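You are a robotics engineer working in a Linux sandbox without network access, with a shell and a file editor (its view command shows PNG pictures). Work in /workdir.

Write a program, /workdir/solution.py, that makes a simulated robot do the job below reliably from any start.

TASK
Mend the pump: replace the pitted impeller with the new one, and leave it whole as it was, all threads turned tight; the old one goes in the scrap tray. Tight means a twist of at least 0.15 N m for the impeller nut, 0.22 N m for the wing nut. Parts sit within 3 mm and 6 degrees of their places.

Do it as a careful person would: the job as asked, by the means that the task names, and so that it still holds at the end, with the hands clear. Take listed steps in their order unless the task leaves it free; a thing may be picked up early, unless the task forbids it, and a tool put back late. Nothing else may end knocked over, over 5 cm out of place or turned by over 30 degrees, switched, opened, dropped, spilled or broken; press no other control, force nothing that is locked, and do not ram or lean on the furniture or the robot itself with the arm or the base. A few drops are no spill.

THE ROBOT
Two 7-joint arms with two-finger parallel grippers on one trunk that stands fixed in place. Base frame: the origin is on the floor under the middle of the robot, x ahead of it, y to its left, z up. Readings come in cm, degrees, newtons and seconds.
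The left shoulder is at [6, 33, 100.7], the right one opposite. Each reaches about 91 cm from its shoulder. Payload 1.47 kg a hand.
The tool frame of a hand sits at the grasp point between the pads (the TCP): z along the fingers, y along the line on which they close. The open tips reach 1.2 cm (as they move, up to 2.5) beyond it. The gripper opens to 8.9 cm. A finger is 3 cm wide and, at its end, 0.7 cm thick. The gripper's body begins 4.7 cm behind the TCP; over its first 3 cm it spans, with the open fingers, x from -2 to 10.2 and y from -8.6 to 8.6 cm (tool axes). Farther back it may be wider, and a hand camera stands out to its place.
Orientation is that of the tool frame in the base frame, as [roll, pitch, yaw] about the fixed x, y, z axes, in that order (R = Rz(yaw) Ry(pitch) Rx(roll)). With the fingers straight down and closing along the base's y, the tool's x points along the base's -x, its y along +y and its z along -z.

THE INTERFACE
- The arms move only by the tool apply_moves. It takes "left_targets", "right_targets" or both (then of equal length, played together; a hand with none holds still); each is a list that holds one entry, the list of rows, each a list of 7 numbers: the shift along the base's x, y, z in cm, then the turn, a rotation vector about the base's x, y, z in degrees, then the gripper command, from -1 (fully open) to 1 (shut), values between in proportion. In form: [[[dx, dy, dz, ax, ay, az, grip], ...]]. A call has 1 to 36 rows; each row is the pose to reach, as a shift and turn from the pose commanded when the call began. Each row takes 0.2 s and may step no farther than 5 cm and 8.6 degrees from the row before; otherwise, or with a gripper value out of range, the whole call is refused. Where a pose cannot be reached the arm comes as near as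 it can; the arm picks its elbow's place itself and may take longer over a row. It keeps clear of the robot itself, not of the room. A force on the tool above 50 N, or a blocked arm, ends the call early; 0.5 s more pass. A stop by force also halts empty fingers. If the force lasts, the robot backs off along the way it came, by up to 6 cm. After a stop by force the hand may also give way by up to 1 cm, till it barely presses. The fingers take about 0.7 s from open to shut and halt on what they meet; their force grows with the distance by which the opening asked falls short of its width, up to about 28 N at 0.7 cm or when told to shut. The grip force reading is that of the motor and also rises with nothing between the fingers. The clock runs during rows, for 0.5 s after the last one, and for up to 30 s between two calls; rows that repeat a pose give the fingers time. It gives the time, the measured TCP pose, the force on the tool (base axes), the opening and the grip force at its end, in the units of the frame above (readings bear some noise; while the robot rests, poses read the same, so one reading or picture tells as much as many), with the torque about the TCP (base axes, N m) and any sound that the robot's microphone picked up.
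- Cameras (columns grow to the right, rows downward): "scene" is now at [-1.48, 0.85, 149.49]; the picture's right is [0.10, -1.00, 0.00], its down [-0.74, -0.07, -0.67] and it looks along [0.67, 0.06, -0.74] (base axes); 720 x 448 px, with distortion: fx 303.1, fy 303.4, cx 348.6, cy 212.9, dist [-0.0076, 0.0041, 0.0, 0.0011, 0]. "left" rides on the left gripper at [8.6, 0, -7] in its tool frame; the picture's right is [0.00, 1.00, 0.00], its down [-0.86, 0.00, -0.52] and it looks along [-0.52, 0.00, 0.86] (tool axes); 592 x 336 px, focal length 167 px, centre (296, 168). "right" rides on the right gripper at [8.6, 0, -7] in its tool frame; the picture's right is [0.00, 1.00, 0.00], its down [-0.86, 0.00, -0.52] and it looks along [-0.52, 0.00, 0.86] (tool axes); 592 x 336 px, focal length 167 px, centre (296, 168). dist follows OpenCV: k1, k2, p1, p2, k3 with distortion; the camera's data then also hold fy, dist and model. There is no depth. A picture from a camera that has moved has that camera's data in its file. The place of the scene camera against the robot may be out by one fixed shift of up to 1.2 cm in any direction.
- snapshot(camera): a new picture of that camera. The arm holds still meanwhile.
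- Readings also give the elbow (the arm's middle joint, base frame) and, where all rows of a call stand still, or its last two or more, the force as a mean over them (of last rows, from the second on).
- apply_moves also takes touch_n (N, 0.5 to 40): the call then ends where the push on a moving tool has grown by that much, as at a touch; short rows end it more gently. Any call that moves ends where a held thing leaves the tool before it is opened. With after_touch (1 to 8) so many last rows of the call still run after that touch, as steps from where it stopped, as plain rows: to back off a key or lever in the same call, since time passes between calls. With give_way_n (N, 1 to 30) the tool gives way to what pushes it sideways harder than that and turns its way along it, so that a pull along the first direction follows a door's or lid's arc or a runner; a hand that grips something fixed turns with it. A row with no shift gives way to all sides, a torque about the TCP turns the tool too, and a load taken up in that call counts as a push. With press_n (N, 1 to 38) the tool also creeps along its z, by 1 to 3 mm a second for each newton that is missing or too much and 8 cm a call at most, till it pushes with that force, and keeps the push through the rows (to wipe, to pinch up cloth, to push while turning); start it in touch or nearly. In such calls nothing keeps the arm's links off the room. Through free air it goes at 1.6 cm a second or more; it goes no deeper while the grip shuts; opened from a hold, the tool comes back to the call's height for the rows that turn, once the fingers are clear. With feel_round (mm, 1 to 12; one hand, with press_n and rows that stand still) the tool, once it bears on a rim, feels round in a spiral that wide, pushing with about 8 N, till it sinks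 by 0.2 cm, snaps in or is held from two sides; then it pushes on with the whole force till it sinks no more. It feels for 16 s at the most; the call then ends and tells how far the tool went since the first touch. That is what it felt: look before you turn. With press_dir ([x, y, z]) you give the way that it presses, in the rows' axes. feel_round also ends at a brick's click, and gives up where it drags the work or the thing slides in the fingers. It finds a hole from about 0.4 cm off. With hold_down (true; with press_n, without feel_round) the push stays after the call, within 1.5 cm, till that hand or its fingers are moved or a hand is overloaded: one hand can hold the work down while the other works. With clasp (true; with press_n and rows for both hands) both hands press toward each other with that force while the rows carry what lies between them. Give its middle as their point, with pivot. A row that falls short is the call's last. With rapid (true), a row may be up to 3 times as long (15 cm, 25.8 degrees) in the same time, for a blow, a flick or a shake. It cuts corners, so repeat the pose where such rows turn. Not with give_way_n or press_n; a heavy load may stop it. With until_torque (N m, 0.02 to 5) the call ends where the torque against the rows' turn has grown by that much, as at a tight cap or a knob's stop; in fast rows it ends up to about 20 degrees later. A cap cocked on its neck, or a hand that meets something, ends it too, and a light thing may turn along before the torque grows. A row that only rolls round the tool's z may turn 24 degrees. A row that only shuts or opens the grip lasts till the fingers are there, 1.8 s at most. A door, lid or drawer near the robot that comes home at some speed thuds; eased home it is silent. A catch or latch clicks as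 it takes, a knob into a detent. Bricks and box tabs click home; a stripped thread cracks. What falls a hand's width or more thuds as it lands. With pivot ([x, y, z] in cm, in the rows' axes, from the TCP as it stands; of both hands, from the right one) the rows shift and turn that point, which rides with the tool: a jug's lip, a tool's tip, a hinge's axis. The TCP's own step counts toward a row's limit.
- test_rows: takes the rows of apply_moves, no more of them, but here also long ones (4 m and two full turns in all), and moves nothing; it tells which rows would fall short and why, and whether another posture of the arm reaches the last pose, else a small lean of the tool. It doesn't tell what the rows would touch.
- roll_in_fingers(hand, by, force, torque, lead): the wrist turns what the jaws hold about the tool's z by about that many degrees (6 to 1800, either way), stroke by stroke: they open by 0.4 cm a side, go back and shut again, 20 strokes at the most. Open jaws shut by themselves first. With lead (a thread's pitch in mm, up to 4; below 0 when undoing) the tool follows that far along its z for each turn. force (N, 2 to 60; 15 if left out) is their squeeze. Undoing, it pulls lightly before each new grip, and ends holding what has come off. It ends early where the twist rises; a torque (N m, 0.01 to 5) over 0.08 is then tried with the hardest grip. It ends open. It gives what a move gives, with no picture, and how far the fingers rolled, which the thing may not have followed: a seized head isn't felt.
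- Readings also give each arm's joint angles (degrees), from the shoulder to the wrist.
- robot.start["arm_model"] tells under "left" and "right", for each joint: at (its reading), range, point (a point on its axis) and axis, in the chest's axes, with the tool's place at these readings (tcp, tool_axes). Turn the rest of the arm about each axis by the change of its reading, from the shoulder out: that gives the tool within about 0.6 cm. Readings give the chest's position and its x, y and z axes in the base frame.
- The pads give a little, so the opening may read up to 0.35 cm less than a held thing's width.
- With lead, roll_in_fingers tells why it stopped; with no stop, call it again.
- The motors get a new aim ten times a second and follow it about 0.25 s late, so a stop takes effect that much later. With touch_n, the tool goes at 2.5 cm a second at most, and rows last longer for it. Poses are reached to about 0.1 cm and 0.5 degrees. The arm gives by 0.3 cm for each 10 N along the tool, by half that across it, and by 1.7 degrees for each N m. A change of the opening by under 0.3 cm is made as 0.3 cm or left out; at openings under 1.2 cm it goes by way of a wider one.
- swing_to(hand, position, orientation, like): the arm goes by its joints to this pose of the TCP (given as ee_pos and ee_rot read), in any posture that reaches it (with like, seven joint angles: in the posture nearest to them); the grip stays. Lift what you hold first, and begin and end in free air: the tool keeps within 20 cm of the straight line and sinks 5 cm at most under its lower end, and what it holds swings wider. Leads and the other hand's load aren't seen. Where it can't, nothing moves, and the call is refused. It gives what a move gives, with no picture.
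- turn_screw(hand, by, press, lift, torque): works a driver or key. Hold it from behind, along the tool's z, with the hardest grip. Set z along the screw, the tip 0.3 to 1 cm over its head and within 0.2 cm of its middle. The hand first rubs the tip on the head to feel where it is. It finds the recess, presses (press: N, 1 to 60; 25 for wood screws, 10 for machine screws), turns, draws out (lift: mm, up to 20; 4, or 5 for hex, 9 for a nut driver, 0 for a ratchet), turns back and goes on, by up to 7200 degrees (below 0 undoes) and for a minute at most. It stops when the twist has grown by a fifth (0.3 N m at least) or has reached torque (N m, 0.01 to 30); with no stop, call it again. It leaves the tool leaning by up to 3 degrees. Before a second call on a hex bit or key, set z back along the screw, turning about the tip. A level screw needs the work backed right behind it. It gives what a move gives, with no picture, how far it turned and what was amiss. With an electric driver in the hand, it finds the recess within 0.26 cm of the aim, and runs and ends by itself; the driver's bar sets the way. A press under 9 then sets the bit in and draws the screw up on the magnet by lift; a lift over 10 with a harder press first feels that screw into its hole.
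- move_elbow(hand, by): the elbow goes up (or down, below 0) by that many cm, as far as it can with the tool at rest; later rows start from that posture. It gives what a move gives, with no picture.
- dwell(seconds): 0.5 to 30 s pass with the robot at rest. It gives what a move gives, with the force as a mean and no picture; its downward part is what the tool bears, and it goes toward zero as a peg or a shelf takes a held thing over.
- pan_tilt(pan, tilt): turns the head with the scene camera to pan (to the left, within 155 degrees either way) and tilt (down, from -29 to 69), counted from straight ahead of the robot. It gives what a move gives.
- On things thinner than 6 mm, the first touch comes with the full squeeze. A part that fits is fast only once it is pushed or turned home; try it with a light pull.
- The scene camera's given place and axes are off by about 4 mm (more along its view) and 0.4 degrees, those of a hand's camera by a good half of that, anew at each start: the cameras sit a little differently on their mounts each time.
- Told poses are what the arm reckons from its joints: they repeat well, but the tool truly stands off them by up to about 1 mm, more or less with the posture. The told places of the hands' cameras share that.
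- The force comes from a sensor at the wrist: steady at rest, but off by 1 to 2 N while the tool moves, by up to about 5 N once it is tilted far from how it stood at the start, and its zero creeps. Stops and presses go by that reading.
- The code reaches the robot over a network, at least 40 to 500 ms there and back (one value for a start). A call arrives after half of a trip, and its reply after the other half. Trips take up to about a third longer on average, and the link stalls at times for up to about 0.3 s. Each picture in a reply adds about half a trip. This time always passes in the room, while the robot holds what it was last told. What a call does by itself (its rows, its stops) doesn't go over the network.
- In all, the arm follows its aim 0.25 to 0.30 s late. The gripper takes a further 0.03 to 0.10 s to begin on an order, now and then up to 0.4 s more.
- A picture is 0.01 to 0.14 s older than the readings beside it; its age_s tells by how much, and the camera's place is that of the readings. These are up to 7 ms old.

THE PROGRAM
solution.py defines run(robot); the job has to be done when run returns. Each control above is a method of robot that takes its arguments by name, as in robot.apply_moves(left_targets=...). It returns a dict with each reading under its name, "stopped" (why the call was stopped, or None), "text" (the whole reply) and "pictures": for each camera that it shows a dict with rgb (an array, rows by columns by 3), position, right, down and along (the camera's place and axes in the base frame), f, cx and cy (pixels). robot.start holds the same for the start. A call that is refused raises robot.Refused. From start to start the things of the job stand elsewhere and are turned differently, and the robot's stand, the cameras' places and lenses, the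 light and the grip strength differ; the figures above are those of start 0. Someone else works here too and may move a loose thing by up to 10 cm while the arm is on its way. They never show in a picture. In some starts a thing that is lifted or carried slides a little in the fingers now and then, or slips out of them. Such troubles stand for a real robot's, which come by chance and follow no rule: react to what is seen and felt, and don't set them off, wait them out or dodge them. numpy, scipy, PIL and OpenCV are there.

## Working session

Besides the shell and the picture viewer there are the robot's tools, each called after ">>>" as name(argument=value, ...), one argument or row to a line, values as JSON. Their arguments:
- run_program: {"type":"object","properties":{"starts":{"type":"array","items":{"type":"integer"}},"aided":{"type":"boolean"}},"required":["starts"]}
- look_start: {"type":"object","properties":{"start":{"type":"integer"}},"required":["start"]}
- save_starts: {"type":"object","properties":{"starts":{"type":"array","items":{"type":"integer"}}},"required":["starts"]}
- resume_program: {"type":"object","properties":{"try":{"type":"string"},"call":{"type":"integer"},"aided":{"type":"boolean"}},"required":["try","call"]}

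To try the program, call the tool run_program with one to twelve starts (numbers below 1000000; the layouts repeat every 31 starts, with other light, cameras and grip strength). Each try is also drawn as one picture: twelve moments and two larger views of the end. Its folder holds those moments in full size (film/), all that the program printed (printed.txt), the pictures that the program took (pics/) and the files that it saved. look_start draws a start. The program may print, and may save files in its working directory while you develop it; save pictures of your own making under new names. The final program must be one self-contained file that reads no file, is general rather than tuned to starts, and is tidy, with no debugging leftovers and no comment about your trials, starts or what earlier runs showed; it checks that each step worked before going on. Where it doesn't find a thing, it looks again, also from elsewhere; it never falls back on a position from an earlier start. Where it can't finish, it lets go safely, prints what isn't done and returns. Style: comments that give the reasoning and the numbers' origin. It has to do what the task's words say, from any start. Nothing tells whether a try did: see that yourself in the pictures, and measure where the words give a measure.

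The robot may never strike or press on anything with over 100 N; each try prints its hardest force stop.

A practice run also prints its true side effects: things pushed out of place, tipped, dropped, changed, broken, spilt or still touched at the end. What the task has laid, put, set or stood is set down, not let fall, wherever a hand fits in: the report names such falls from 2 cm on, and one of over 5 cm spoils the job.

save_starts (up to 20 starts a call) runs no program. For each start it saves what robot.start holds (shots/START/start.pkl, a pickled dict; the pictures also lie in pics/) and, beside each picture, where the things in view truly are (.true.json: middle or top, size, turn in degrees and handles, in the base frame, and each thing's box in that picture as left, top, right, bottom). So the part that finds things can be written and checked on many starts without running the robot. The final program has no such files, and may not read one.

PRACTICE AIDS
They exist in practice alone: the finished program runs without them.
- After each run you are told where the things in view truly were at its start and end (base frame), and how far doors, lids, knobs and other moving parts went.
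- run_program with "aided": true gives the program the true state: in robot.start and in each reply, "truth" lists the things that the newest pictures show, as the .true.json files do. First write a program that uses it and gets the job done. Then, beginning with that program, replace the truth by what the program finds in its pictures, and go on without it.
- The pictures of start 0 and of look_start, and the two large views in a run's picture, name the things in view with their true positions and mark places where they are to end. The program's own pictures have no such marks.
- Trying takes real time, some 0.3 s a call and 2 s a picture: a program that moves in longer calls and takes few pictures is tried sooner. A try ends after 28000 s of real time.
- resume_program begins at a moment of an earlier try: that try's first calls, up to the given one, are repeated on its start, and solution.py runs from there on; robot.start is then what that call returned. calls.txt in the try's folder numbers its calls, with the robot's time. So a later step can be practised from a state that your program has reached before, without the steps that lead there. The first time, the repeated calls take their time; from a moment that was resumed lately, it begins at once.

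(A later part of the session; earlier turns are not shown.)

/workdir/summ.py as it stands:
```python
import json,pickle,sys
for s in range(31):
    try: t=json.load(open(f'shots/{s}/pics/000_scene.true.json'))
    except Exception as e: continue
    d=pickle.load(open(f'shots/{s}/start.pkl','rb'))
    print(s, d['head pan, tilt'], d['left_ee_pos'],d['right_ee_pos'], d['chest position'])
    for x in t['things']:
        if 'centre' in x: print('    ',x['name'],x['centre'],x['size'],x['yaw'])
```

View /workdir/m.png

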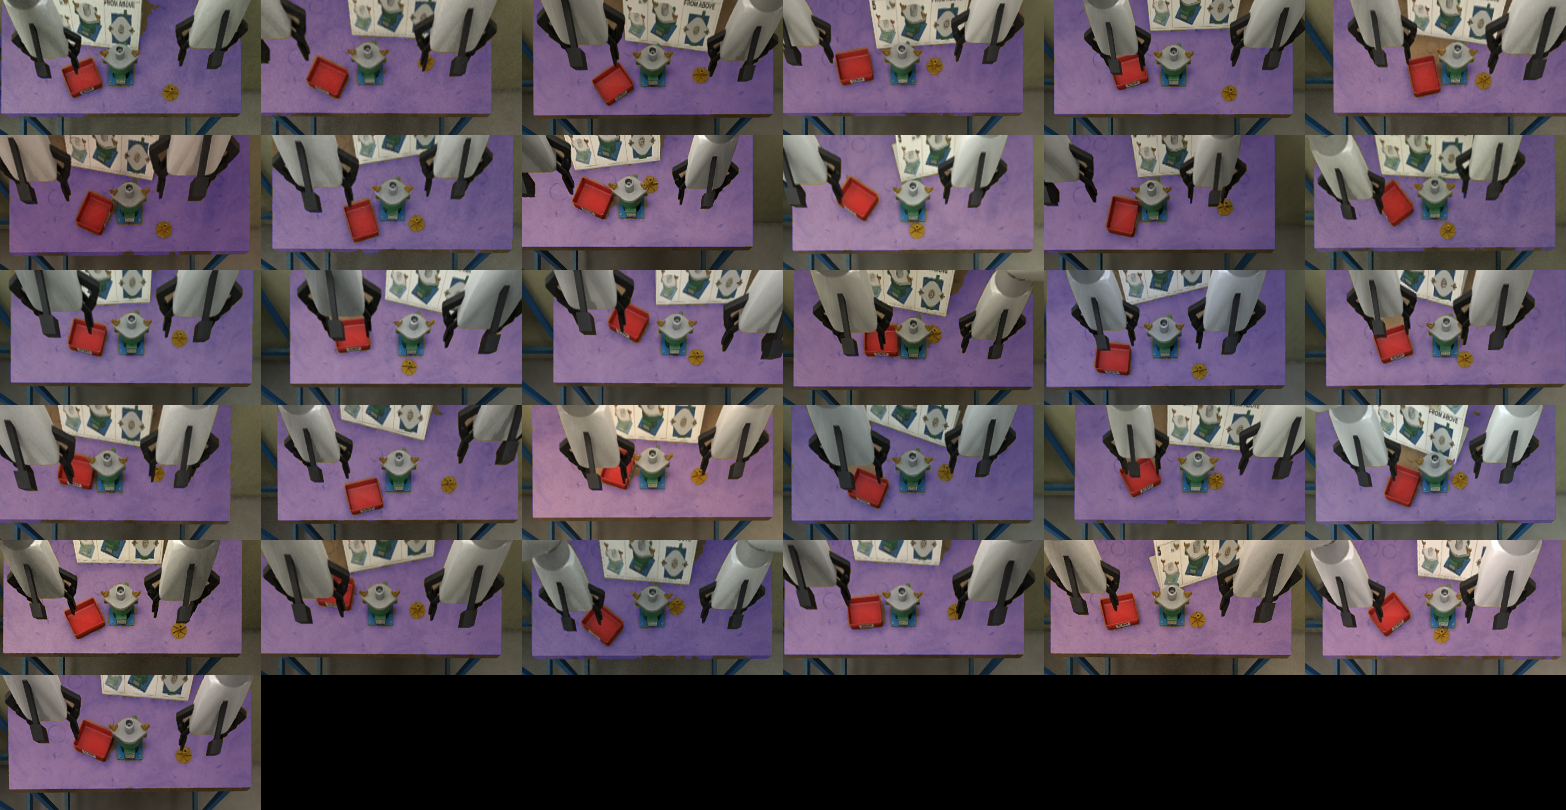

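```bash
cd /workdir; cat lib0.py; echo ------; sed -n '1,200p' solution.py | tail -n 120; ls runs; ls runs/012* | head -50; cat dev/vz.py | head -40
```

```text
import numpy as np, cv2, pickle, json
from scipy.spatial.transform import Rotation as Rot
np.set_printoptions(precision=3,suppress=True,linewidth=200)
def R_of(rpy): return Rot.from_euler('xyz', rpy, degrees=True)
def down(yaw=0, pitch=0, roll=0):
    return Rot.from_euler('z', yaw, degrees=True)*Rot.from_euler('y', -pitch, degrees=True)*Rot.from_euler('x', roll, degrees=True)*R_of([180,0,180])
def G(w): return float(np.clip(1-2*w/8.87,-1,1))
STD=('t','left_ee','right_ee','left_force','right_force','left_ft','right_ft','left_grip','right_grip','left_joint','right_joint','left_elbow','right_elbow','chest','head','left joints','right joints','left_mean','right_mean','stops so far')
class Bot:
    def __init__(s, robot):
        s.r=robot; s.last=robot.start; s.grip={'left':-1,'right':-1}; s.n=0
    def pos(s,h): return np.array(s.last[h+'_ee_pos'],float)
    def rot(s,h): return R_of(s.last[h+'_ee_rot'])
    def yaw(s,h):
        x=s.rot(h).apply([-1,0,0]); a=np.degrees(np.arctan2(x[1],x[0]))
        q=s.last[h+'_joint angles'][6]
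        est=(q+155) if h=='left' else -(q+155)
        return a+360*np.round((est-a)/360)
    def call(s,name,**k):
        s.last=getattr(s.r,name)(**k)
        ex=[l for l in s.last['text'].split('\n') if not (l.startswith(STD) and (l.startswith('t:') or not l.startswith('t')) ) and l.strip()]
        if ex: print('   >>',name,' | '.join(ex))
        return s.last
    def show(s,h,tag=''):
        l=s.last
        print(tag,'t',l['t'],h[0],l[h+'_ee_pos'],l[h+'_ee_rot'][:2],round(s.yaw(h),1),'F',l[h+'_force'],'T',l[h+'_ft_torque'],'w',l[h+'_grip_width'],l[h+'_gripper_force'],'q7',l[h+'_joint angles'][6],'q4',l[h+'_joint angles'][3])
    def rows(s,h,rows,**k):
        s.grip[h]=rows[-1][6]
        return s.call('apply_moves',**{h+'_targets':[[[float(x) for x in r] for r in rows]]},**k)
    def move(s,h,p=None,R=None,grip=None,step=3.,astep=7.,**k):
        p0=s.pos(h);R0=s.rot(h)
        d=np.zeros(3) if p is None else np.array(p,float)-p0
        rv=np.zeros(3) if R is None else (R*R0.inv()).as_rotvec(degrees=True)
        n=max(1,int(np.ceil(max(np.linalg.norm(d)/step,np.linalg.norm(rv)/astep))))
        if grip is not None: s.grip[h]=grip
        n=min(n,36)
        return s.rows(h,[list(d*i/n)+list(rv*i/n)+[s.grip[h]] for i in range(1,n+1)],**k)
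    def go(s,h,p,yaw,pitch=0,grip=None):
        while abs(yaw-s.yaw(h))>170:
            s.move(h,None,down(s.yaw(h)+np.sign(yaw-s.yaw(h))*150,pitch))
        s.move(h,p,down(yaw,pitch),grip); s.move(h,p,down(yaw,pitch))
    def shift(s,h,d,n=None,step=2.,**k):
        d=np.array(d,float); n=n or max(1,int(np.ceil(np.linalg.norm(d)/step)))
        return s.rows(h,[list(d*i/n)+[0,0,0,s.grip[h]] for i in range(1,n+1)],**k)
    def spin(s,h,a,dz=0,astep=20,**k):
        n=int(np.ceil(abs(a)/astep))
        return s.rows(h,[[0,0,dz*i/n,0,0,a*i/n,s.grip[h]] for i in range(1,n+1)],**k)
    def jaws(s,h,g,**k): return s.rows(h,[[0,0,0,0,0,0,g]],**k)
    def snap(s,cam,name):
        r=s.r.snapshot(camera=cam); p=r['pictures'][cam]
        pickle.dump({'pic':p,'truth':r.get('truth'),'read':{k:v for k,v in s.last.items() if k not in('pictures',)}},open(name+'.pkl','wb'))
        cv2.imwrite(name+'.png',p['rgb'][:,:,::-1]); s.truth=r.get('truth'); return p
    def tr(s,*names):
        for x in (s.truth or []):
            if any(n in x['name'] for n in names): print('    TRUTH',x)
def tr(b,*names):
    for x in b.last.get('truth') or []:
        if any(n in x['name'] for n in names) and 'centre' in x: print('      T',x['name'],x['centre'],x['yaw'],x['tilt'],x['foot_top_z'])
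def stroke_rows(n,sign,lead,wopen=4.6,ang=180,k=8):
    rows=[];z=0
    for i in range(n):
        rows.append([0,0,z,0,0,0,1])
        for j in range(1,k+1): rows.append([0,0,z+lead*j/k,0,0,sign*ang*j/k,1])
        z+=lead
        rows.append([0,0,z,0,0,sign*ang,G(wopen)])
        for j in range(k-1,-1,-1): rows.append([0,0,z,0,0,sign*ang*j/k,G(wopen)])
    return rows
def setdown(b,h,w):
    b.shift(h,[0,0,-2.0],n=8,touch_n=2.5); b.show(h,'setdown'); b.jaws(h,G(w))
def find(b,name,near=None):
    c=[x for x in b.last['truth'] if x['name']==name and 'centre' in x]
    if near is not None: c.sort(key=lambda x:np.linalg.norm(np.array(x['centre'][:2])-near))
    return c[0]
------
import numpy as np, cv2, pickle, json
from scipy.spatial.transform import Rotation as Rot
np.set_printoptions(precision=3,suppress=True,linewidth=200)
def R_of(rpy): return Rot.from_euler('xyz', rpy, degrees=True)
def down(yaw=0, pitch=0, roll=0):
    return Rot.from_euler('z', yaw, degrees=True)*Rot.from_euler('y', -pitch, degrees=True)*Rot.from_euler('x', roll, degrees=True)*R_of([180,0,180])
def G(w): return float(np.clip(1-2*w/8.87,-1,1))
STD=('t','left_ee','right_ee','left_force','right_force','left_ft','right_ft','left_grip','right_grip','left_joint','right_joint','left_elbow','right_elbow','chest','head','left joints','right joints','left_mean','right_mean','stops so far')
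class Bot:
    def __init__(s, robot):
        s.r=robot; s.last=robot.start; s.grip={'left':-1,'right':-1}; s.n=0
    def pos(s,h): return np.array(s.last[h+'_ee_pos'],float)
    def rot(s,h): return R_of(s.last[h+'_ee_rot'])
    def yaw(s,h):
        x=s.rot(h).apply([-1,0,0]); a=np.degrees(np.arctan2(x[1],x[0]))
        q=s.last[h+'_joint angles'][6]
        est=(q+155) if h=='left' else -(q+155)
        return a+360*np.round((est-a)/360)
    def call(s,name,**k):
        s.last=getattr(s.r,name)(**k)
        ex=[l for l in s.last['text'].split('\n') if not (l.startswith(STD) and (l.startswith('t:') or not l.startswith('t')) ) and l.strip()]
        if ex: print('   >>',name,' | '.join(ex))
        return s.last
    def show(s,h,tag=''):
        l=s.last
        print(tag,'t',l['t'],h[0],l[h+'_ee_pos'],l[h+'_ee_rot'][:2],round(s.yaw(h),1),'F',l[h+'_force'],'T',l[h+'_ft_torque'],'w',l[h+'_grip_width'],l[h+'_gripper_force'],'q7',l[h+'_joint angles'][6],'q4',l[h+'_joint angles'][3])
    def rows(s,h,rows,**k):
        s.grip[h]=rows[-1][6]
        return s.call('apply_moves',**{h+'_targets':[[[float(x) for x in r] for r in rows]]},**k)
    def move(s,h,p=None,R=None,grip=None,step=3.,astep=7.,**k):
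        p0=s.pos(h);R0=s.rot(h)
        d=np.zeros(3) if p is None else np.array(p,float)-p0
        rv=np.zeros(3) if R is None else (R*R0.inv()).as_rotvec(degrees=True)
        n=max(1,int(np.ceil(max(np.linalg.norm(d)/step,np.linalg.norm(rv)/astep))))
        if grip is not None: s.grip[h]=grip
        n=min(n,36)
        return s.rows(h,[list(d*i/n)+list(rv*i/n)+[s.grip[h]] for i in range(1,n+1)],**k)
    def go(s,h,p,yaw,pitch=0,grip=None):
        while abs(yaw-s.yaw(h))>170:
            s.move(h,None,down(s.yaw(h)+np.sign(yaw-s.yaw(h))*150,pitch))
        s.move(h,p,down(yaw,pitch),grip); s.move(h,p,down(yaw,pitch))
    def shift(s,h,d,n=None,step=2.,**k):
        d=np.array(d,float); n=n or max(1,int(np.ceil(np.linalg.norm(d)/step)))
        return s.rows(h,[list(d*i/n)+[0,0,0,s.grip[h]] for i in range(1,n+1)],**k)
    def spin(s,h,a,dz=0,astep=20,**k):
        n=int(np.ceil(abs(a)/astep))
        return s.rows(h,[[0,0,dz*i/n,0,0,a*i/n,s.grip[h]] for i in range(1,n+1)],**k)
    def jaws(s,h,g,**k): return s.rows(h,[[0,0,0,0,0,0,g]],**k)
    def snap(s,cam,name):
        r=s.r.snapshot(camera=cam); p=r['pictures'][cam]
        pickle.dump({'pic':p,'truth':r.get('truth'),'read':{k:v for k,v in s.last.items() if k not in('pictures',)}},open(name+'.pkl','wb'))
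        cv2.imwrite(name+'.png',p['rgb'][:,:,::-1]); s.truth=r.get('truth'); return p
    def tr(s,*names):
        for x in (s.truth or []):
            if any(n in x['name'] for n in names): print('    TRUTH',x)
def tr(b,*names):
    for x in b.last.get('truth') or []:
        if any(n in x['name'] for n in names) and 'centre' in x: print('      T',x['name'],x['centre'],x['yaw'],x['tilt'],x['foot_top_z'])
def stroke_rows(n,sign,lead,wopen=4.6,ang=180,k=8):
    rows=[];z=0
    for i in range(n):
        rows.append([0,0,z,0,0,0,1])
        for j in range(1,k+1): rows.append([0,0,z+lead*j/k,0,0,sign*ang*j/k,1])
        z+=lead
        rows.append([0,0,z,0,0,sign*ang,G(wopen)])
        for j in range(k-1,-1,-1): rows.append([0,0,z,0,0,sign*ang*j/k,G(wopen)])
    return rows
def setdown(b,h,w):
    b.shift(h,[0,0,-2.0],n=8,touch_n=2.5); b.show(h,'setdown'); b.jaws(h,G(w))
def find(b,name,near=None):
    c=[x for x in b.last['truth'] if x['name']==name and 'centre' in x]
    if near is not None: c.sort(key=lambda x:np.linalg.norm(np.array(x['centre'][:2])-near))
    return c[0]
def run(robot):
    b=Bot(robot); h='left'
    b.go(h,[68,5,92],0)
    cmd=b.pos(h).copy(); cy=0
    def cam():
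        p=robot.snapshot(camera=h)['pictures'][h]
        R=np.array([p['right'],p['down'],p['along']]).T
        T=R@np.array([[0,1,0],[-.856,0,-.517],[-.517,0,.856]])
        return np.array(p['position'])-T@np.array([8.56,0,-7.05])
    def mv(d,a=0,n=None,pic=False,**k):
        nonlocal cmd,cy
        d=np.array(d,float); n=n or max(1,int(np.ceil(max(np.linalg.norm(d)/1.5,abs(a)/20))))
        b.rows(h,[list(d*i/n)+[0,0,a*i/n,-1] for i in range(1,n+1)],**k); cmd=cmd+d; cy+=a
        print(d,a,'err',b.pos(h)-cmd,'rot',(b.rot(h)*down(cy).inv()).as_rotvec(degrees=True),('cam',cam()-cmd) if pic else '',b.last['left_force'],b.last['left_ft_torque'])
    for i in range(3): mv([0,0,0],pic=True)
    for i in range(2):
        mv([0,0,-3],pic=True); mv([0,0,0]); mv([0,0,3],pic=True); mv([0,0,0])
    for d in [0.05,0.05,0.05,0.05,-0.05,-0.05,-0.05,-0.05]: mv([d,0,0])
    for d in [0.05,0.05,0.05,0.05,-0.05,-0.05,-0.05,-0.05]: mv([0,d,0])
    for i in range(2):
        mv([0,0,-3],n=10,touch_n=8); mv([0,0,3])
    for i in range(2):
        mv([-10,0,0]); mv([10,0,0]); mv([0,0,-3],n=10); mv([0,0,3]); mv([0,10,0]); mv([0,-10,0]); mv([0,0,-3],n=10); mv([0,0,3])
    for a in [90,90,90,-90,-90,-90]: mv([0,0,0],a,pic=True); mv([0,0,0])
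003_start0
004_start0
005_start0
006_start0
007_start0
007_start4
008_start0
009_start0
010_start0
011_start0
012_start0
013_start0
c0.pkl
c0.png
c1.pkl
c1.png
calls.txt
f3.pkl
f3.png
film
film.png
pics
printed.txt
solution.py
w0.pkl
w0.png
w1.pkl
w1.png
w2.pkl
w2.png
import numpy as np, cv2, pickle, glob
from scipy.spatial.transform import Rotation as Rot
np.set_printoptions(precision=3,suppress=True,linewidth=200)
def load(path):
    d=pickle.load(open(path if path.endswith('.pkl') else '/workdir/runs/'+path+'.pkl','rb')); return d
class V:
    def __init__(s,p,dm=None):
        s.rgb=p['rgb']; s.pos=np.array(p['position'],float)
        s.R=np.array([p['right'],p['down'],p['along']],float).T
        u,_,vt=np.linalg.svd(s.R); s.R=u@vt
        s.f=p['f']; s.cx=p['cx']; s.cy=p['cy']
        if dm is not None:
            s.pos=s.pos+s.R@dm[:3]; s.R=s.R@Rot.from_rotvec(dm[3:],degrees=True).as_matrix()
    def proj(s,P):
        q=(np.asarray(P,float)-s.pos)@s.R
        return np.stack([s.cx+s.f*q[...,0]/q[...,2],s.cy+s.f*q[...,1]/q[...,2]],-1)
    def ortho(s,c,z,half,res=0.02,yaw=0):
        a=np.arange(-half,half,res); X,Y=np.meshgrid(a,-a)
        cs,sn=np.cos(np.radians(yaw)),np.sin(np.radians(yaw))
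        P=np.stack([c[0]+cs*X-sn*Y,c[1]+sn*X+cs*Y,np.full_like(X,z)],-1); uv=s.proj(P).astype(np.float32)
        return cv2.remap(s.rgb,uv[...,0],uv[...,1],cv2.INTER_CUBIC)
def tru(d,name):
    return [x for x in (d['truth'] or []) if x['name']==name and 'centre' in x]
def mont(ims,nc,fn='/workdir/m.png'):
    ims=list(ims)
    while len(ims)%nc: ims.append(ims[0]*0)
    cv2.imwrite(fn,np.vstack([np.hstack(ims[i:i+nc]) for i in range(0,len(ims),nc)])[:,:,::-1])
def grid(im,half,res,step=1):
    im=im.copy(); n=im.shape[0]
    for k in np.arange(-int(half),int(half)+.01,step):
        for j in np.arange(-int(half),int(half)+.01,step):
            cv2.circle(im,(int(round((k+half)/res)),int(round((half-j)/res))),1,(0,255,255) if (k or j) else (255,0,255),-1)
    return im
def crop(name,P,half=60,k=5,dm=None,pts=None):
    d=load(name); v=V(d['pic'],dm); uv=v.proj(P)
    M=np.array([[k,0,(half-uv[0])*k],[0,k,(half-uv[1])*k]],float)
    im=cv2.warpAffine(v.rgb,M,(2*half*k,2*half*k),flags=cv2.INTER_CUBIC)
    im=(255*(im/255.)**0.8).astype(np.uint8)
    if pts is not None:
        for q in v.proj(pts): cv2.circle(im,(int((q[0]+half-uv[0])*k),int((q[1]+half-uv[1])*k)),1,(0,255,255),-1)
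```

```bash
cd /workdir; python3 summ.py | head -70; cat dev/dims.py | head -30; cat shots/0/pics/000_scene.true.json | head -c 3000
```

```text
0 [5.5, 48.1] [40.94, 21.51, 104.9] [42.22, -18.91, 106.01] [-0.0, 0.01, 100.7]
     new impeller [58.0, -19.8, 75.3] [7.6, 7.6, 2.6] -58.0
     pump cover [68.0, 5.0, 83.2] [16.0, 10.8, 3.6] -90.0
     wing nut [68.0, 11.8, 83.4] [3.8, 1.7, 2.3] -90.0
     wing nut [68.0, -1.8, 83.4] [3.8, 1.7, 2.3] -90.0
     scrap tray [64.1, 23.8, 75.5] [16.0, 13.0, 3.0] -69.0
1 [11.6, 46.7] [37.97, 26.44, 111.95] [37.13, -12.62, 110.35] [-0.01, -0.01, 100.7]
     new impeller [72.8, -17.4, 75.3] [7.6, 7.6, 2.6] 173.0
     pump cover [68.0, 10.0, 83.2] [16.0, 10.8, 3.6] -90.0
     wing nut [68.0, 16.8, 83.4] [3.8, 1.7, 2.3] -90.0
     wing nut [68.0, 3.2, 83.4] [3.8, 1.7, 2.3] -90.0
2 [-4.1, 49.8] [36.64, 13.82, 112.82] [40.62, -22.15, 105.35] [0.01, -0.02, 100.7]
     new impeller [67.2, -23.6, 75.3] [7.6, 7.6, 2.6] 14.0
     pump cover [68.0, 0.0, 83.2] [16.0, 10.8, 3.6] -90.0
     impeller nut [68.0, 0.0, 83.2] [2.2, 2.2, 1.6] -90.0
     wing nut [68.0, 6.8, 83.4] [3.8, 1.7, 2.3] -90.0
     wing nut [68.0, -6.8, 83.4] [3.8, 1.7, 2.3] -90.0
3 [8.6, 45.7] [45.53, 30.58, 103.92] [43.11, -16.84, 106.88] [-0.01, 0.01, 100.69]
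     new impeller [70.8, -10.7, 75.3] [7.6, 7.6, 2.6] 76.0
     pump cover [68.0, 5.0, 83.2] [16.0, 10.8, 3.6] -90.0
     impeller nut [68.0, 5.0, 83.2] [2.2, 2.2, 1.6] -90.0
     wing nut [68.0, 11.8, 83.4] [3.8, 1.7, 2.3] -90.0
     wing nut [68.0, -1.8, 83.4] [3.8, 1.7, 2.3] -90.0
     scrap tray [68.9, 28.4, 75.5] [16.0, 13.0, 3.0] -79.0
4 [0.3, 48.0] [43.93, 14.53, 103.8] [40.91, -21.49, 108.43] [-0.01, 0.01, 100.71]
     new impeller [58.2, -27.9, 75.3] [7.6, 7.6, 2.6] -1.0
     pump cover [68.0, 0.0, 83.2] [16.0, 10.8, 3.6] -90.0
     impeller nut [68.0, 0.0, 83.2] [2.2, 2.2, 1.6] -90.0
     wing nut [68.0, 6.8, 83.4] [3.8, 1.7, 2.3] -90.0
     wing nut [68.0, -6.8, 83.4] [3.8, 1.7, 2.3] -90.0
     scrap tray [67.8, 21.9, 75.5] [16.0, 13.0, 3.0] -73.0
5 [-8.6, 47.4] [44.58, 12.41, 104.33] [34.1, -19.26, 112.76] [-0.01, -0.0, 100.7]
     new impeller [63.4, -24.2, 75.3] [7.6, 7.6, 2.6] 162.0
     pump cover [68.0, -10.0, 83.2] [16.0, 10.8, 3.6] -90.0
     wing nut [68.0, -3.2, 83.4] [3.8, 1.7, 2.3] -90.0
     wing nut [68.0, -16.8, 83.4] [3.8, 1.7, 2.3] -90.0
     scrap tray [64.2, 5.0, 75.5] [16.0, 13.0, 3.0] 12.0
6 [8.4, 50.6] [40.8, 21.83, 109.0] [37.3, -11.93, 112.9] [0.0, 0.01, 100.71]
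     new impeller [58.5, -17.2, 75.3] [7.6, 7.6, 2.6] 35.0
     pump cover [68.0, 0.0, 83.2] [16.0, 10.8, 3.6] -90.0
     wing nut [68.0, 6.8, 83.4] [3.8, 1.7, 2.3] -90.0
     wing nut [68.0, -6.8, 83.4] [3.8, 1.7, 2.3] -90.0
     scrap tray [65.4, 16.8, 75.5] [16.0, 13.0, 3.0] -24.0
7 [6.2, 47.8] [35.71, 16.12, 112.33] [44.02, -14.36, 106.71] [-0.0, 0.01, 100.68]
     new impeller [60.4, -11.8, 75.3] [7.6, 7.6, 2.6] -15.0
     pump cover [68.0, 0.0, 83.2] [16.0, 10.8, 3.6] -90.0
     wing nut [68.0, 6.8, 83.4] [3.8, 1.7, 2.3] -90.0
     wing nut [68.0, -6.8, 83.4] [3.8, 1.7, 2.3] -90.0
     scrap tray [60.3, 15.1, 75.5] [16.0, 13.0, 3.0] 17.0
8 [8.6, 45.0] [38.39, 25.83, 111.72] [44.31, -13.29, 102.6] [-0.0, 0.0, 100.69]
     new impeller [78.1, 0.7, 75.3] [7.6, 7.6, 2.6] -103.0
     pump cover [68.0, 10.0, 83.2] [16.0, 10.8, 3.6] -90.0
     impeller nut [68.0, 10.0, 83.2] [2.2, 2.2, 1.6] -90.0
     wing nut [68.0, 16.8, 83.4] [3.8, 1.7, 2.3] -90.0
     wing nut [68.0, 3.2, 83.4] [3.8, 1.7, 2.3] -90.0
9 [5.0, 47.2] [39.22, 24.57, 109.81] [43.96, -14.51, 104.39] [0.0, 0.01, 100.7]
     new impeller [57.4, -2.0, 75.3] [7.6, 7.6, 2.6] -79.0
     pump cover [68.0, 0.0, 83.2] [16.0, 10.8, 3.6] -90.0
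     wing nut [68.0, 6.8, 83.4] [3.8, 1.7, 2.3] -90.0
     wing nut [68.0, -6.8, 83.4] [3.8, 1.7, 2.3] -90.0
10 [-1.6, 47.2] [38.51, 25.61, 110.54] [45.22, -9.95, 103.27] [-0.0, -0.01, 100.7]
     new impeller [68.6, -24.9, 75.3] [7.6, 7.6, 2.6] -157.0
     pump cover [68.0, 10.0, 83.2] [16.0, 10.8, 3.6] -90.0
     wing nut [68.0, 16.8, 83.4] [3.8, 1.7, 2.3] -90.0
     wing nut [68.0, 3.2, 83.4] [3.8, 1.7, 2.3] -90.0
     scrap tray [62.7, 24.8, 75.5] [16.0, 13.0, 3.0] -12.0
11 [2.2, 47.3] [40.87, 21.69, 103.28] [44.24, -13.54, 104.85] [0.0, 0.01, 100.7]
     new impeller [56.0, -6.5, 75.3] [7.6, 7.6, 2.6] -6.0
     pump cover [68.0, 0.0, 83.2] [16.0, 10.8, 3.6] -90.0
     impeller nut [68.0, 0.0, 83.2] [2.2, 2.2, 1.6] -90.0
exec(open('/workdir/dev/env.py').read())
def sdist(v,corners,pose,px):
    p=v.project(placed(corners,pose)); o=cv2.convexHull(np.float32(p),returnPoints=False)[:,0]; h=p[o]
    s=np.roll(h,-1,0)-h; L=np.linalg.norm(s,axis=1); ok=L>1e-3; h=h[ok]; s=s[ok]/L[ok,None]
    n=s[:,::-1]*[1,-1]; n*=np.sign(np.sum(n*(h-p.mean(0)),1))[:,None]
    return ((px[:,None]-h[None])*n[None]).sum(2).max(1)
def fitdims(fn,d0,dsig,obs,mounts,msig=0.25,iters=4,verbose=True):
    """obs: list of (views,pose,freedom); each view has .mk key into mounts"""
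    names=list(d0); keys=list(mounts)
    x0=np.concatenate([[d0[n] for n in names]]+[o[1] for o in obs]+[mounts[k] for k in keys]).astype(float)
    sig=np.concatenate([[dsig.get(n,dsig['*']) for n in names]]+[o[2] for o in obs]+[np.full(6,msig) for k in keys]).astype(float)
    free=sig>0; x=x0.copy(); nd=len(names)
    def unpack(x):
        sh=fn(**dict(zip(names,x[:nd]))); ps=x[nd:nd+4*len(obs)].reshape(-1,4); ms=dict(zip(keys,x[nd+4*len(obs):].reshape(-1,6)))
        for o in obs:
            for v in o[0]: v.remount(ms[v.mk])
        return sh,ps,ms
    for it in range(iters):
        sh,ps,ms=unpack(x); E=[]
        for i,o in enumerate(obs):
            for v in o[0]:
                pts,n,px,w=find_edges(v,sh,ps[i],[4,3,2.5,2,2,2][it]); mp=v.project(placed(pts,ps[i]))
                a=np.argmin([abs(sdist(v,c,ps[i],mp)) for c in sh.solids+sh.holes],0)
                for k in set(a): 
                    m=(a==k)&(w>0.1)
                    if m.any(): E.append((i,v,k,px[m],w[m]))
        def res(z,raw=False):
            x[free]=z; sh,ps,ms=unpack(x); C=sh.solids+sh.holes
            r=[sdist(v,C[k],ps[i],px) for i,v,k,px,w in E]
            if raw: return r
{"time_s": 0.0, "things": [{"name": "new impeller", "centre": [58.0, -19.8, 75.3], "size": [7.6, 7.6, 2.6], "yaw": -58.0, "tilt": 0, "foot_top_z": [74.0, 76.6], "box": [422, 226, 447, 247]}, {"name": "pump cover", "centre": [68.0, 5.0, 83.2], "size": [16.0, 10.8, 3.6], "yaw": -90.0, "tilt": 0, "foot_top_z": [81.4, 85.0], "box": [333, 179, 383, 204]}, {"name": "wing nut", "centre": [68.0, 11.8, 83.4], "size": [3.8, 1.7, 2.3], "yaw": -90.0, "tilt": 0, "foot_top_z": [82.3, 84.6], "box": [331, 183, 343, 191]}, {"name": "wing nut", "centre": [68.0, -1.8, 83.4], "size": [3.8, 1.7, 2.3], "yaw": -90.0, "tilt": 0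, "foot_top_z": [82.3, 84.6], "box": [374, 186, 386, 193]}, {"name": "scrap tray", "top": [64.1, 23.8, 74.4], "size": [15.4, 12.4], "yaw": -69.0}, {"name": "scrap tray", "centre": [64.1, 23.8, 75.5], "size": [16.0, 13.0, 3.0], "yaw": -69.0, "tilt": 0, "foot_top_z": [74.0, 77.0], "box": [273, 190, 327, 231]}]}Exception ignored on flushing sys.stdout:
BrokenPipeError: [Errno 32] Broken pipe
```

```bash
cd /workdir; cat runs/012_start0/printed.txt | cut -c1-260 | head -150; sed -n '/^def run/,$p' runs/012_start0/solution.py
```

```text
      T new impeller [68.0, 5.0, 81.1] -97.0 0 [79.8, 82.4]
      T impeller nut [68.0, 5.0, 83.5] 156.0 0 [82.7, 84.3]
      T pitted impeller [64.1, 23.8, 75.7] -90.0 0 [74.4, 77.0]
      T new impeller [68.0, 5.0, 81.1] -89.0 0 [79.8, 82.4]
      T impeller nut [68.0, 5.0, 83.5] 162.0 0 [82.7, 84.3]
turn t 913.5 l [68.01, 5.05, 85.32] [179.9, 0.2] 9.9 F [0.1, -0.6, -0.2] T [0.03, -0.04, -0.03] w 2.18 28.2 q7 -133.3 q4 61.6
      T new impeller [68.0, 5.0, 81.1] -89.0 0 [79.8, 82.4]
      T impeller nut [68.0, 5.0, 83.4] -137.0 0 [82.6, 84.2]
turn t 925.6 l [68.0, 5.05, 85.2] [180.0, 0.2] 9.9 F [0.2, -0.4, 0.1] T [0.07, -0.09, -0.03] w 2.21 28.0 q7 -133.4 q4 61.8
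      T new impeller [68.0, 5.0, 81.1] -89.0 0 [79.8, 82.4]
      T impeller nut [68.0, 5.0, 83.3] -77.0 0 [82.5, 84.1]
turn t 936.1 l [68.01, 5.06, 85.14] [180.0, 0.2] 9.9 F [-0.3, -0.1, 0.1] T [0.07, -0.03, -0.02] w 2.21 27.7 q7 -133.3 q4 61.7
      T new impeller [68.0, 5.0, 81.1] -89.0 0 [79.8, 82.4]
      T impeller nut [68.0, 5.0, 83.2] -17.0 0 [82.4, 84.0]
   >> apply_moves stopped in row 4 (left hand): the torque grew by the amount asked; the commanded pose is now the measured one
turn t 944.2 l [67.95, 5.07, 85.16] [-179.9, 0.2] 268.5 F [-0.5, 0.3, -0.1] T [0.06, -0.05, -0.06] w 2.18 27.8 q7 108.9 q4 62.6
      T new impeller [68.0, 5.0, 81.1] -89.0 0 [79.8, 82.4]
      T impeller nut [68.0, 5.0, 83.2] -55.0 0 [82.4, 84.0]
tight t 945.5 l [67.95, 5.07, 85.16] [-179.9, 0.2] 264.9 F [-0.4, 0.5, 0.2] T [0.1, -0.04, 0.1] w 2.18 27.8 q7 105.5 q4 62.5
      T new impeller [68.0, 5.0, 81.1] -89.0 0 [79.8, 82.4]
      T impeller nut [68.0, 5.0, 83.2] -59.0 0 [82.4, 84.0]
tight t 946.9 l [67.95, 5.06, 85.16] [-179.9, 0.1] 260.8 F [-0.6, -0.5, 0.2] T [0.08, -0.08, 0.17] w 2.18 27.7 q7 101.7 q4 62.4
      T new impeller [68.0, 5.0, 81.1] -89.0 0 [79.8, 82.4]
      T impeller nut [68.0, 5.0, 83.2] -62.0 0 [82.4, 84.0]
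tight t 948.1 l [67.95, 5.07, 85.16] [-179.9, 0.2] 256.8 F [-1.1, -0.2, 0.3] T [0.1, -0.11, 0.15] w 2.21 28.2 q7 98.0 q4 62.4
      T new impeller [68.0, 5.0, 81.1] -89.0 0 [79.8, 82.4]
      T impeller nut [68.0, 5.0, 83.2] -63.0 0 [82.4, 84.0]
tight t 949.4 l [67.95, 5.06, 85.16] [-179.9, 0.2] 253.0 F [-0.5, -0.7, -0.2] T [0.15, -0.01, 0.15] w 2.21 27.8 q7 94.5 q4 62.3
      T new impeller [68.0, 5.0, 81.1] -89.0 0 [79.8, 82.4]
      T impeller nut [68.0, 5.0, 83.2] -64.0 0 [82.4, 84.0]
tight t 950.7 l [67.96, 5.09, 85.15] [-179.9, 0.1] 248.9 F [-1.8, 0.2, 0.6] T [0.09, -0.16, 0.1] w 2.21 28.1 q7 90.6 q4 62.3
      T new impeller [68.0, 5.0, 81.1] -89.0 0 [79.8, 82.4]
      T impeller nut [68.0, 5.0, 83.2] -64.0 0 [82.4, 84.0]
tight t 952.1 l [67.93, 5.02, 85.15] [-179.8, 0.1] 244.7 F [-1.0, 0.4, -0.1] T [0.06, -0.08, 0.11] w 2.21 27.5 q7 86.8 q4 62.1
      T new impeller [68.0, 5.0, 81.1] -89.0 0 [79.8, 82.4]
      T impeller nut [68.0, 5.0, 83.2] -64.0 0 [82.4, 84.0]
tight t 953.4 l [67.94, 5.04, 85.15] [-179.8, 0.0] 240.7 F [-0.2, -0.4, -0.1] T [0.04, -0.08, 0.15] w 2.18 27.9 q7 83.0 q4 62.1
      T new impeller [68.0, 5.0, 81.1] -89.0 0 [79.8, 82.4]
      T impeller nut [68.0, 5.0, 83.2] -64.0 0 [82.4, 84.0]
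tight t 954.7 l [67.95, 5.06, 85.15] [-179.8, 0.0] 237.0 F [-0.4, -0.4, 0.1] T [0.11, -0.03, 0.2] w 2.18 28.0 q7 79.6 q4 62.2
      T new impeller [68.0, 5.0, 81.1] -89.0 0 [79.8, 82.4]
      T impeller nut [68.0, 5.0, 83.2] -65.0 0 [82.4, 84.0]
tight t 956.0 l [67.93, 5.04, 85.15] [-179.9, 0.2] 232.8 F [0.2, 0.1, -0.1] T [0.09, -0.03, 0.23] w 2.21 28.1 q7 75.6 q4 62.2
      T new impeller [68.0, 5.0, 81.1] -89.0 0 [79.8, 82.4]
      T impeller nut [68.0, 5.0, 83.2] -65.0 0 [82.4, 84.0]
tight t 957.4 l [67.92, 5.03, 85.15] [-179.8, 0.2] 228.9 F [-1.0, 0.0, 0.1] T [0.08, -0.04, 0.16] w 2.21 27.9 q7 71.9 q4 62.1
      T new impeller [68.0, 5.0, 81.1] -89.0 0 [79.8, 82.4]
      T impeller nut [68.0, 5.0, 83.2] -66.0 0 [82.4, 84.0]
      T new impeller [68.0, 5.0, 81.1] -89.0 0 [79.8, 82.4]
      T impeller nut [68.0, 5.0, 83.2] -66.0 0 [82.4, 84.0]
cover t 975.7 l [54.48, 5.06, 77.97] [-180.0, 0.0] -0.4 F [-0.7, 0.0, 0.1] T [0.32, 0.02, 0.05] w 4.22 27.5 q7 -131.6 q4 105.5
      T pump cover [68.0, 5.0, 85.4] -90.0 0 [83.6, 87.2]
   >> apply_moves stopped in row 10 (left hand): the force on the tool changed by as much as was asked; the commanded pose now lies on the row's line, as far along as the tool got
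cov 0 0 0 t 987.0 l [68.03, 5.01, 85.36] [180.0, 0.0] -0.1 F [0.0, -0.1, -1.5] T [0.01, 0.01, -0.02] w 4.22 28.0 q7 -143.6 q4 61.1
      T pump cover [68.0, 5.0, 83.2] -90.0 0 [81.4, 85.0]
      T pump cover [68.1, 4.9, 85.4] -90.0 0 [83.6, 87.2]
   >> apply_moves stopped in row 6 (left hand): the force on the tool changed by as much as was asked; the commanded pose now lies on the row's line, as far along as the tool got
cov 0.12 0 0 t 992.7 l [68.17, 4.95, 86.99] [179.9, 0.0] -0.1 F [-0.3, 0.3, -1.6] T [0.45, -0.13, -0.06] w 4.22 27.5 q7 -144.1 q4 58.8
      T pump cover [68.1, 4.9, 84.8] -90.0 3 [82.7, 87.0]
   >> apply_moves the left tool went since the first touch: [0.03, 0.14, -0.19]
feel t 1011.4 l [68.09, 5.12, 85.13] [-179.6, 0.1] -0.5 F [-7.3, -6.7, 5.7] T [0.08, 0.03, 0.14] w 4.22 27.9 q7 -144.4 q4 61.4
      T pump cover [68.1, 5.1, 83.2] -90.0 0 [81.4, 85.0]
['the left tool went since the first touch'] None
      T pump cover [68.0, 5.2, 85.5] -89.0 1 [83.6, 87.5]
cov 0 0.12 0 t 1019.6 l [68.05, 5.08, 85.19] [179.7, 0.3] -0.2 F [1.2, -3.0, 1.5] T [0.24, 0.03, -0.13] w 4.22 28.3 q7 -143.8 q4 61.5
      T pump cover [68.0, 5.1, 83.2] -89.0 0 [81.4, 85.1]
      T pump cover [68.0, 4.9, 85.7] -88.0 1 [83.8, 87.6]
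   >> apply_moves stopped in row 6 (left hand): the force on the tool changed by as much as was asked; the commanded pose now lies on the row's line, as far along as the tool got
cov 0 0 1.5 t 1025.9 l [68.12, 5.02, 86.9] [-179.8, 0.4] 1.4 F [0.3, 0.1, -2.3] T [0.05, -0.02, -0.03] w 4.22 27.6 q7 -142.8 q4 60.3
      T pump cover [68.1, 5.0, 84.9] -88.0 1 [83.0, 86.9]
   >> apply_moves the left tool went since the first touch: [-0.13, 0.02, -1.78] | stopped in row 3 (left hand): it sank and bears again, or is held from two sides; the commanded pose is now the measured one
feel t 1031.1 l [67.96, 5.0, 85.14] [179.8, 0.6] 1.0 F [0.2, -0.1, -0.7] T [-0.02, -0.01, -0.08] w 4.22 27.5 q7 -142.4 q4 62.4
      T pump cover [68.0, 4.9, 83.2] -90.0 0 [81.4, 85.0]
['the left tool went since the first touch'] stopped in row 3 (left hand): it sank and bears again, or is held from two sides; the commanded pose is now the measured one
      T pump cover [68.2, 5.1, 85.6] -91.0 1 [83.7, 87.6]
   >> apply_moves stopped in row 6 (left hand): the force on the tool changed by as much as was asked; the commanded pose now lies on the row's line, as far along as the tool got
cov 0.25 0.1 0 t 1037.2 l [68.26, 5.07, 86.82] [179.7, 0.2] 0.1 F [-0.6, -0.6, -1.6] T [0.08, 0.05, -0.03] w 4.22 27.8 q7 -144.2 q4 59.1
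      T pump cover [68.2, 5.0, 84.9] -91.0 1 [82.9, 86.9]
   >> apply_moves the left tool went since the first touch: [-0.24, -0.09, -1.82] | stopped in row 3 (left hand): it sank and bears again, or is held from two sides; the commanded pose is now the measured one
feel t 1045.2 l [68.07, 5.11, 85.06] [-179.9, 0.5] 1.3 F [-0.4, -1.4, -1.6] T [0.16, 0.0, 0.01] w 4.22 28.3 q7 -142.5 q4 62.5
      T pump cover [68.1, 5.1, 83.2] -90.0 0 [81.4, 85.0]
['the left tool went since the first touch'] stopped in row 3 (left hand): it sank and bears again, or is held from two sides; the commanded pose is now the measured one
      T pump cover [68.0, 4.9, 85.8] -89.0 1 [83.9, 87.7]
   >> apply_moves stopped in row 7 (left hand): the force on the tool changed by as much as was asked; the commanded pose now lies on the row's line, as far along as the tool got
cov 0 0 3 t 1051.2 l [67.98, 5.04, 86.59] [179.8, -0.3] 2.8 F [0.0, 0.1, -3.8] T [0.07, 0.01, -0.02] w 4.22 28.0 q7 -141.6 q4 59.6
      T pump cover [67.9, 5.0, 84.8] -90.0 0 [82.9, 86.6]
   >> apply_moves the left tool went since the first touch: [0.09, 0.16, -0.08] | stopped in row 3 (left hand): it sank and bears again, or is held from two sides; the commanded pose is now the measured one
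feel t 1061.2 l [68.09, 5.12, 84.95] [-179.8, 0.2] 3.3 F [-0.8, -0.4, -1.0] T [-0.08, -0.02, -0.05] w 4.22 28.1 q7 -141.0 q4 62.1
      T pump cover [68.0, 5.1, 83.2] -90.0 0 [81.4, 85.0]
['the left tool went since the first touch'] stopped in row 3 (left hand): it sank and bears again, or is held from two sides; the commanded pose is now the measured one
      T pump cover [68.0, 5.0, 85.9] -93.0 0 [84.1, 87.7]
   >> apply_moves stopped in row 7 (left hand): the force on the tool changed by as much as was asked; the commanded pose now lies on the row's line, as far along as the tool got
cov 0 0 0 t 1067.3 l [68.07, 5.04, 86.77] [180.0, 0.4] -0.2 F [-0.2, -0.1, -2.3] T [0.02, -0.01, -0.01] w 4.22 27.7 q7 -144.5 q4 60.5
      T pump cover [68.0, 5.0, 85.0] -94.0 0 [83.2, 86.8]
   >> apply_moves the left tool went since the first touch: [-0.35, 0.37, -0.81] | stopped in row 3 (left hand): it sank and bears again, or is held from two sides; the commanded pose is now the measured one
feel t 1073.7 l [67.71, 5.36, 85.94] [-174.4, -0.2] 0.9 F [0.2, 0.7, -1.2] T [-0.02, -0.01, 0.02] w 4.22 28.1 q7 -145.2 q4 67.9
      T pump cover [67.6, 5.2, 84.3] -93.0 6 [81.5, 87.0]
['the left tool went since the first touch'] stopped in row 3 (left hand): it sank and bears again, or is held from two sides; the commanded pose is now the measured one
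   >> apply_moves stopped in row 10 (left hand): the force on the tool changed by as much as was asked; the commanded pose now lies on the row's line, as far along as the tool got
cov t 1077.9 l [67.76, 5.39, 85.97] [-174.5, -0.1] 0.9 F [-0.5, -0.2, -1.7] T [0.03, -0.04, -0.01] w 4.22 28.2 q7 -145.3 q4 67.6
      T pump cover [67.7, 5.2, 84.3] -93.0 6 [81.5, 87.0]
   >> apply_moves the left tool went since the first touch: [0.31, -0.26, -1.15] | stopped in row 3 (left hand): it sank and bears again, or is held from two sides; the commanded pose is now the measured one
feel t 1090.3 l [68.08, 5.13, 84.79] [-179.9, 1.1] 4.2 F [0.4, -1.4, -1.2] T [-0.06, -0.03, 0.02] w 4.15 27.9 q7 -139.7 q4 63.9
      T pump cover [68.0, 5.1, 83.2] -90.0 0 [81.4, 85.0]
wing t 1101.4 l [54.23, 16.93, 76.71] [-180.0, -0.3] -18.9 F [0.1, -0.3, 0.1] T [0.07, 0.03, 0.0] w 1.6 27.9 q7 -161.6 q4 118.3
      T wing nut [68.0, 11.9, 84.7] 90.0 0 [83.6, 85.9]
      T wing nut [54.0, -7.0, 75.1] 160.0 0 [74.0, 76.3]
   >> apply_moves stopped in row 5 (left hand): the force on the tool changed by as much as was asked; the commanded pose now lies on the row's line, as far along as the tool got
wing 0 0 t 1120.0 l [67.94, 11.78, 85.77] [-180.0, 0.0] 269.9 F [-0.1, -0.9, 0.5] T [0.05, -0.03, -0.02] w 1.6 27.9 q7 108.0 q4 73.6
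      T wing nut [68.0, 11.8, 84.2] 90.0 0 [83.0, 85.3]
      T wing nut [54.0, -7.0, 75.1] 160.0 0 [74.0, 76.3]
      T wing nut [68.2, 11.9, 84.6] 90.0 1 [83.4, 85.7]
      T wing nut [54.0, -7.0, 75.1] 160.0 0 [74.0, 76.3]
   >> apply_moves stopped in row 6 (left hand): the force on the tool changed by as much as was asked; the commanded pose now lies on the row's line, as far along as the tool got
wing 0.15 0 t 1125.5 l [68.21, 11.87, 85.93] [-179.8, 0.1] 269.9 F [0.2, -0.2, 0.5] T [0.08, 0.0, -0.01] w 1.6 27.5 q7 107.8 q4 72.1
      T wing nut [68.3, 11.9, 84.3] 90.0 0 [83.2, 85.5]
      T wing nut [54.0, -7.0, 75.1] 160.0 0 [74.0, 76.3]
      T wing nut [68.0, 12.0, 84.7] 90.0 0 [83.5, 85.8]
      T wing nut [54.0, -7.0, 75.1] 160.0 0 [74.0, 76.3]
   >> apply_moves stopped in row 6 (left hand): the force on the tool changed by as much as was asked; the commanded pose now lies on the row's line, as far along as the tool got
wing 0 0.2 t 1130.9 l [67.94, 11.89, 85.84] [179.7, 0.1] 270.4 F [0.1, -0.5, 0.5] T [0.04, 0.02, -0.02] w 1.56 27.7 q7 108.3 q4 74.2
      T wing nut [68.0, 11.8, 84.2] 90.0 0 [83.0, 85.3]
      T wing nut [54.0, -7.0, 75.1] 160.0 0 [74.0, 76.3]
      T wing nut [68.4, 11.7, 84.7] 90.0 0 [83.6, 85.9]
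      T wing nut [54.0, -7.0, 75.1] 160.0 0 [74.0, 76.3]
   >> apply_moves stopped in row 6 (left hand): the force on the tool changed by as much as was asked; the commanded pose now lies on the row's line, as far along as the tool got
wing 0.3 0 t 1136.3 l [68.31, 11.82, 85.99] [179.8, 0.0] 269.9 F [0.2, -0.3, 0.2] T [0.06, 0.0, 0.0] w 1.56 28.2 q7 107.8 q4 72.4
      T wing nut [68.4, 11.7, 84.3] 90.0 0 [83.2, 85.5]
      T wing nut [54.0, -7.0, 75.1] 160.0 0 [74.0, 76.3]
   >> apply_moves the left tool went since the first touch: [-0.44, 0.13, -0.11] | stopped in row 3 (left hand): it sank and bears again, or is held from two sides; the commanded pose is now the measured one
feel t 1146.1 l [67.89, 11.93, 85.86] [179.3, 0.5] 269.6 F [0.3, -0.8, 1.0] T [0.1, -0.03, 0.0] w 1.56 28.3 q7 107.3 q4 75.4
      T wing nut [68.0, 11.8, 84.2] 88.0 0 [83.0, 85.3]
      T wing nut [54.0, -7.0, 75.1] 160.0 0 [74.0, 76.3]
      T wing nut [68.1, 11.6, 84.7] 88.0 1 [83.5, 85.8]
      T wing nut [54.0, -7.0, 75.1] 160.0 0 [74.0, 76.3]
   >> apply_moves stopped in row 4 (left hand): the force on the tool changed by as much as was asked; the commanded pose now lies on the row's line, as far along as the tool got
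wing 0 0 t 1151.0 l [67.96, 11.75, 85.97] [-179.8, 0.0] 269.7 F [0.0, -0.3, 0.1] T [0.08, 0.0, 0.0] w 1.56 27.7 q7 107.6 q4 73.1
      T wing nut [68.0, 11.8, 84.2] 88.0 0 [83.0, 85.3]
      T wing nut [54.0, -7.0, 75.1] 160.0 0 [74.0, 76.3]
   >> apply_moves stopped in row 3 (left hand): the force on the tool changed by as much as was asked; the commanded pose now lies on the row's line, as far along as the tool got
on t 1153.7 l [67.94, 11.77, 85.99] [-179.8, 0.0] 269.7 F [-0.2, -0.5, 0.0] T [0.08, 0.0, 0.0] w 1.56 28.0 q7 107.5 q4 73.1
      T wing nut [68.0, 11.8, 84.2] 88.0 0 [83.0, 85.3]
      T wing nut [54.0, -7.0, 75.1] 160.0 0 [74.0, 76.3]
turn t 1156.2 l [67.94, 11.94, 85.9] [179.8, 0.3] 90.1 F [-5.4, 2.9, 2.6] T [0.18, 0.01, 0.01] w 1.56 28.0 q7 -59.9 q4 72.5
      T wing nut [68.0, 11.8, 84.1] -91.0 0 [83.0, 85.3]
      T wing nut [54.0, -7.0, 75.1] 160.0 0 [74.0, 76.3]
pull t 1157.3 l [67.95, 11.94, 85.9] [179.7, 0.3] 90.1 F [-2.1, 2.0, -4.5] T [0.11, 0.01, 0.01] w 1.56 28.2 q7 -60.0 q4 72.2
      T wing nut [68.0, 11.8, 84.1] -91.0 0 [83.0, 85.3]
      T wing nut [54.0, -7.0, 75.1] 160.0 0 [74.0, 76.3]
def run(robot):
    b=Bot(robot); h='left'; b.grip[h]=G(3.4)
    px,py=68,5
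    b.snap(h,'f3'); tr(b,'impeller')
    t=find(b,'new impeller')
    b.go(h,[px,py,84.0],250); b.jaws(h,1); b.spin(h,-90-t['yaw']+1,astep=3); tr(b,'new','impeller nut'); b.jaws(h,G(3.2))
    z=find(b,'impeller nut')['foot_top_z'][0]+2.47+0.3
    b.go(h,[px,py,z],310)
    for i in range(6):
        b.jaws(h,1)
        b.rows(h,[[0,0,-0.125*i/18,0,0,-20*i,1] for i in range(1,16)],until_torque=0.08); b.show(h,'turn'); tr(b,'impeller nut','new')
        if b.last['stopped']: break
        b.jaws(h,G(3.2)); b.spin(h,310-b.yaw(h),astep=23)
    if b.yaw(h)<90:  b.jaws(h,G(3.2)); b.spin(h,300-b.yaw(h),astep=23); b.jaws(h,1)
    for i in range(10):
        b.spin(h,-4,astep=2); b.show(h,'tight'); tr(b,'impeller nut','new')
        if abs(b.last['left_ft_torque'][2])>0.33: break
    b.jaws(h,G(3.4)); b.shift(h,[0,0,4]); b.snap(h,'f3'); tr(b,'impeller nut','new')
    b.go(h,[54.5,5,89],0,grip=G(5.5)); b.snap(h,'c0'); x,y,_=find(b,'pump cover')['centre']
    b.go(h,[x,y,78.0],0); b.jaws(h,1); b.show(h,'cover'); b.shift(h,[0,0,11.5]); b.go(h,[px,py,89.5],0); b.snap(h,'c1')
    for dx,dy,a in [(0,0,0),(0.12,0,0),(0,0.12,0),(0,0,1.5),(0.25,0.1,0),(0,0,3),(0,0,0)]:
        if abs(b.last['left_grip_width']-4.2)>0.2: print('not held'); return
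        b.go(h,[px+dx,py+dy,87.6],a); tr(b,'cover')
        b.shift(h,[0,0,-2.6],n=10,touch_n=7); b.show(h,f'cov {dx} {dy} {a}'); tr(b,'cover')
        if b.pos(h)[2]>85.7:
            b.rows(h,[[0,0,0,0,0,0,1]]*3,press_n=8,feel_round=4); b.show(h,'feel'); tr(b,'cover'); print([k for k in b.last.keys() if 'went' in k], b.last['stopped'])
        b.shift(h,[0,0,87.6-b.pos(h)[2]],n=3)
    b.shift(h,[0,0,-2.6],n=10,touch_n=7); b.show(h,'cov'); tr(b,'cover')
    if b.pos(h)[2]>85.7: b.rows(h,[[0,0,0,0,0,0,1]]*3,press_n=8,feel_round=4); b.show(h,'feel')
    b.jaws(h,G(5.5)); b.shift(h,[0,0,4]); tr(b,'cover')
    b.go(h,[54.2,16.9,89],0,grip=G(4.6)); b.snap(h,'w0'); t=find(b,'wing nut',[54,17]); x,y,_=t['centre']; yaw=(t['yaw']+30)%180-30
    b.go(h,[x,y,76.7],yaw); b.jaws(h,1); b.show(h,'wing'); b.snap(h,'w1'); b.shift(h,[0,0,11.5]); b.go(h,[px,11.8,87.5],270); b.snap(h,'w2')
    for dx,dy in [(0,0),(0.15,0),(0,0.2),(0.3,0),(0,0)]:
        if abs(b.last['left_grip_width']-1.6)>0.2: print('not held'); return
        b.go(h,[px+dx,11.8+dy,86.3],270); tr(b,'wing')
        b.shift(h,[0,0,-1.2],n=8,touch_n=4); b.show(h,f'wing {dx} {dy}'); tr(b,'wing')
        if dx==0.3:
            b.rows(h,[[0,0,0,0,0,0,1]]*3,press_n=8,feel_round=4); b.show(h,'feel'); tr(b,'wing')
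        b.shift(h,[0,0,86.3-b.pos(h)[2]],n=1)
    b.shift(h,[0,0,-1.2],n=8,touch_n=4); b.show(h,'on'); tr(b,'wing')
    b.rows(h,[[0,0,-0.1-0.06*i/8,0,0,-22.5*i,1] for i in range(1,9)]); b.show(h,'turn'); tr(b,'wing')
    b.shift(h,[0,0,0.5],n=1); b.show(h,'pull'); tr(b,'wing'); b.shift(h,[0,0,-0.5],n=1)
```

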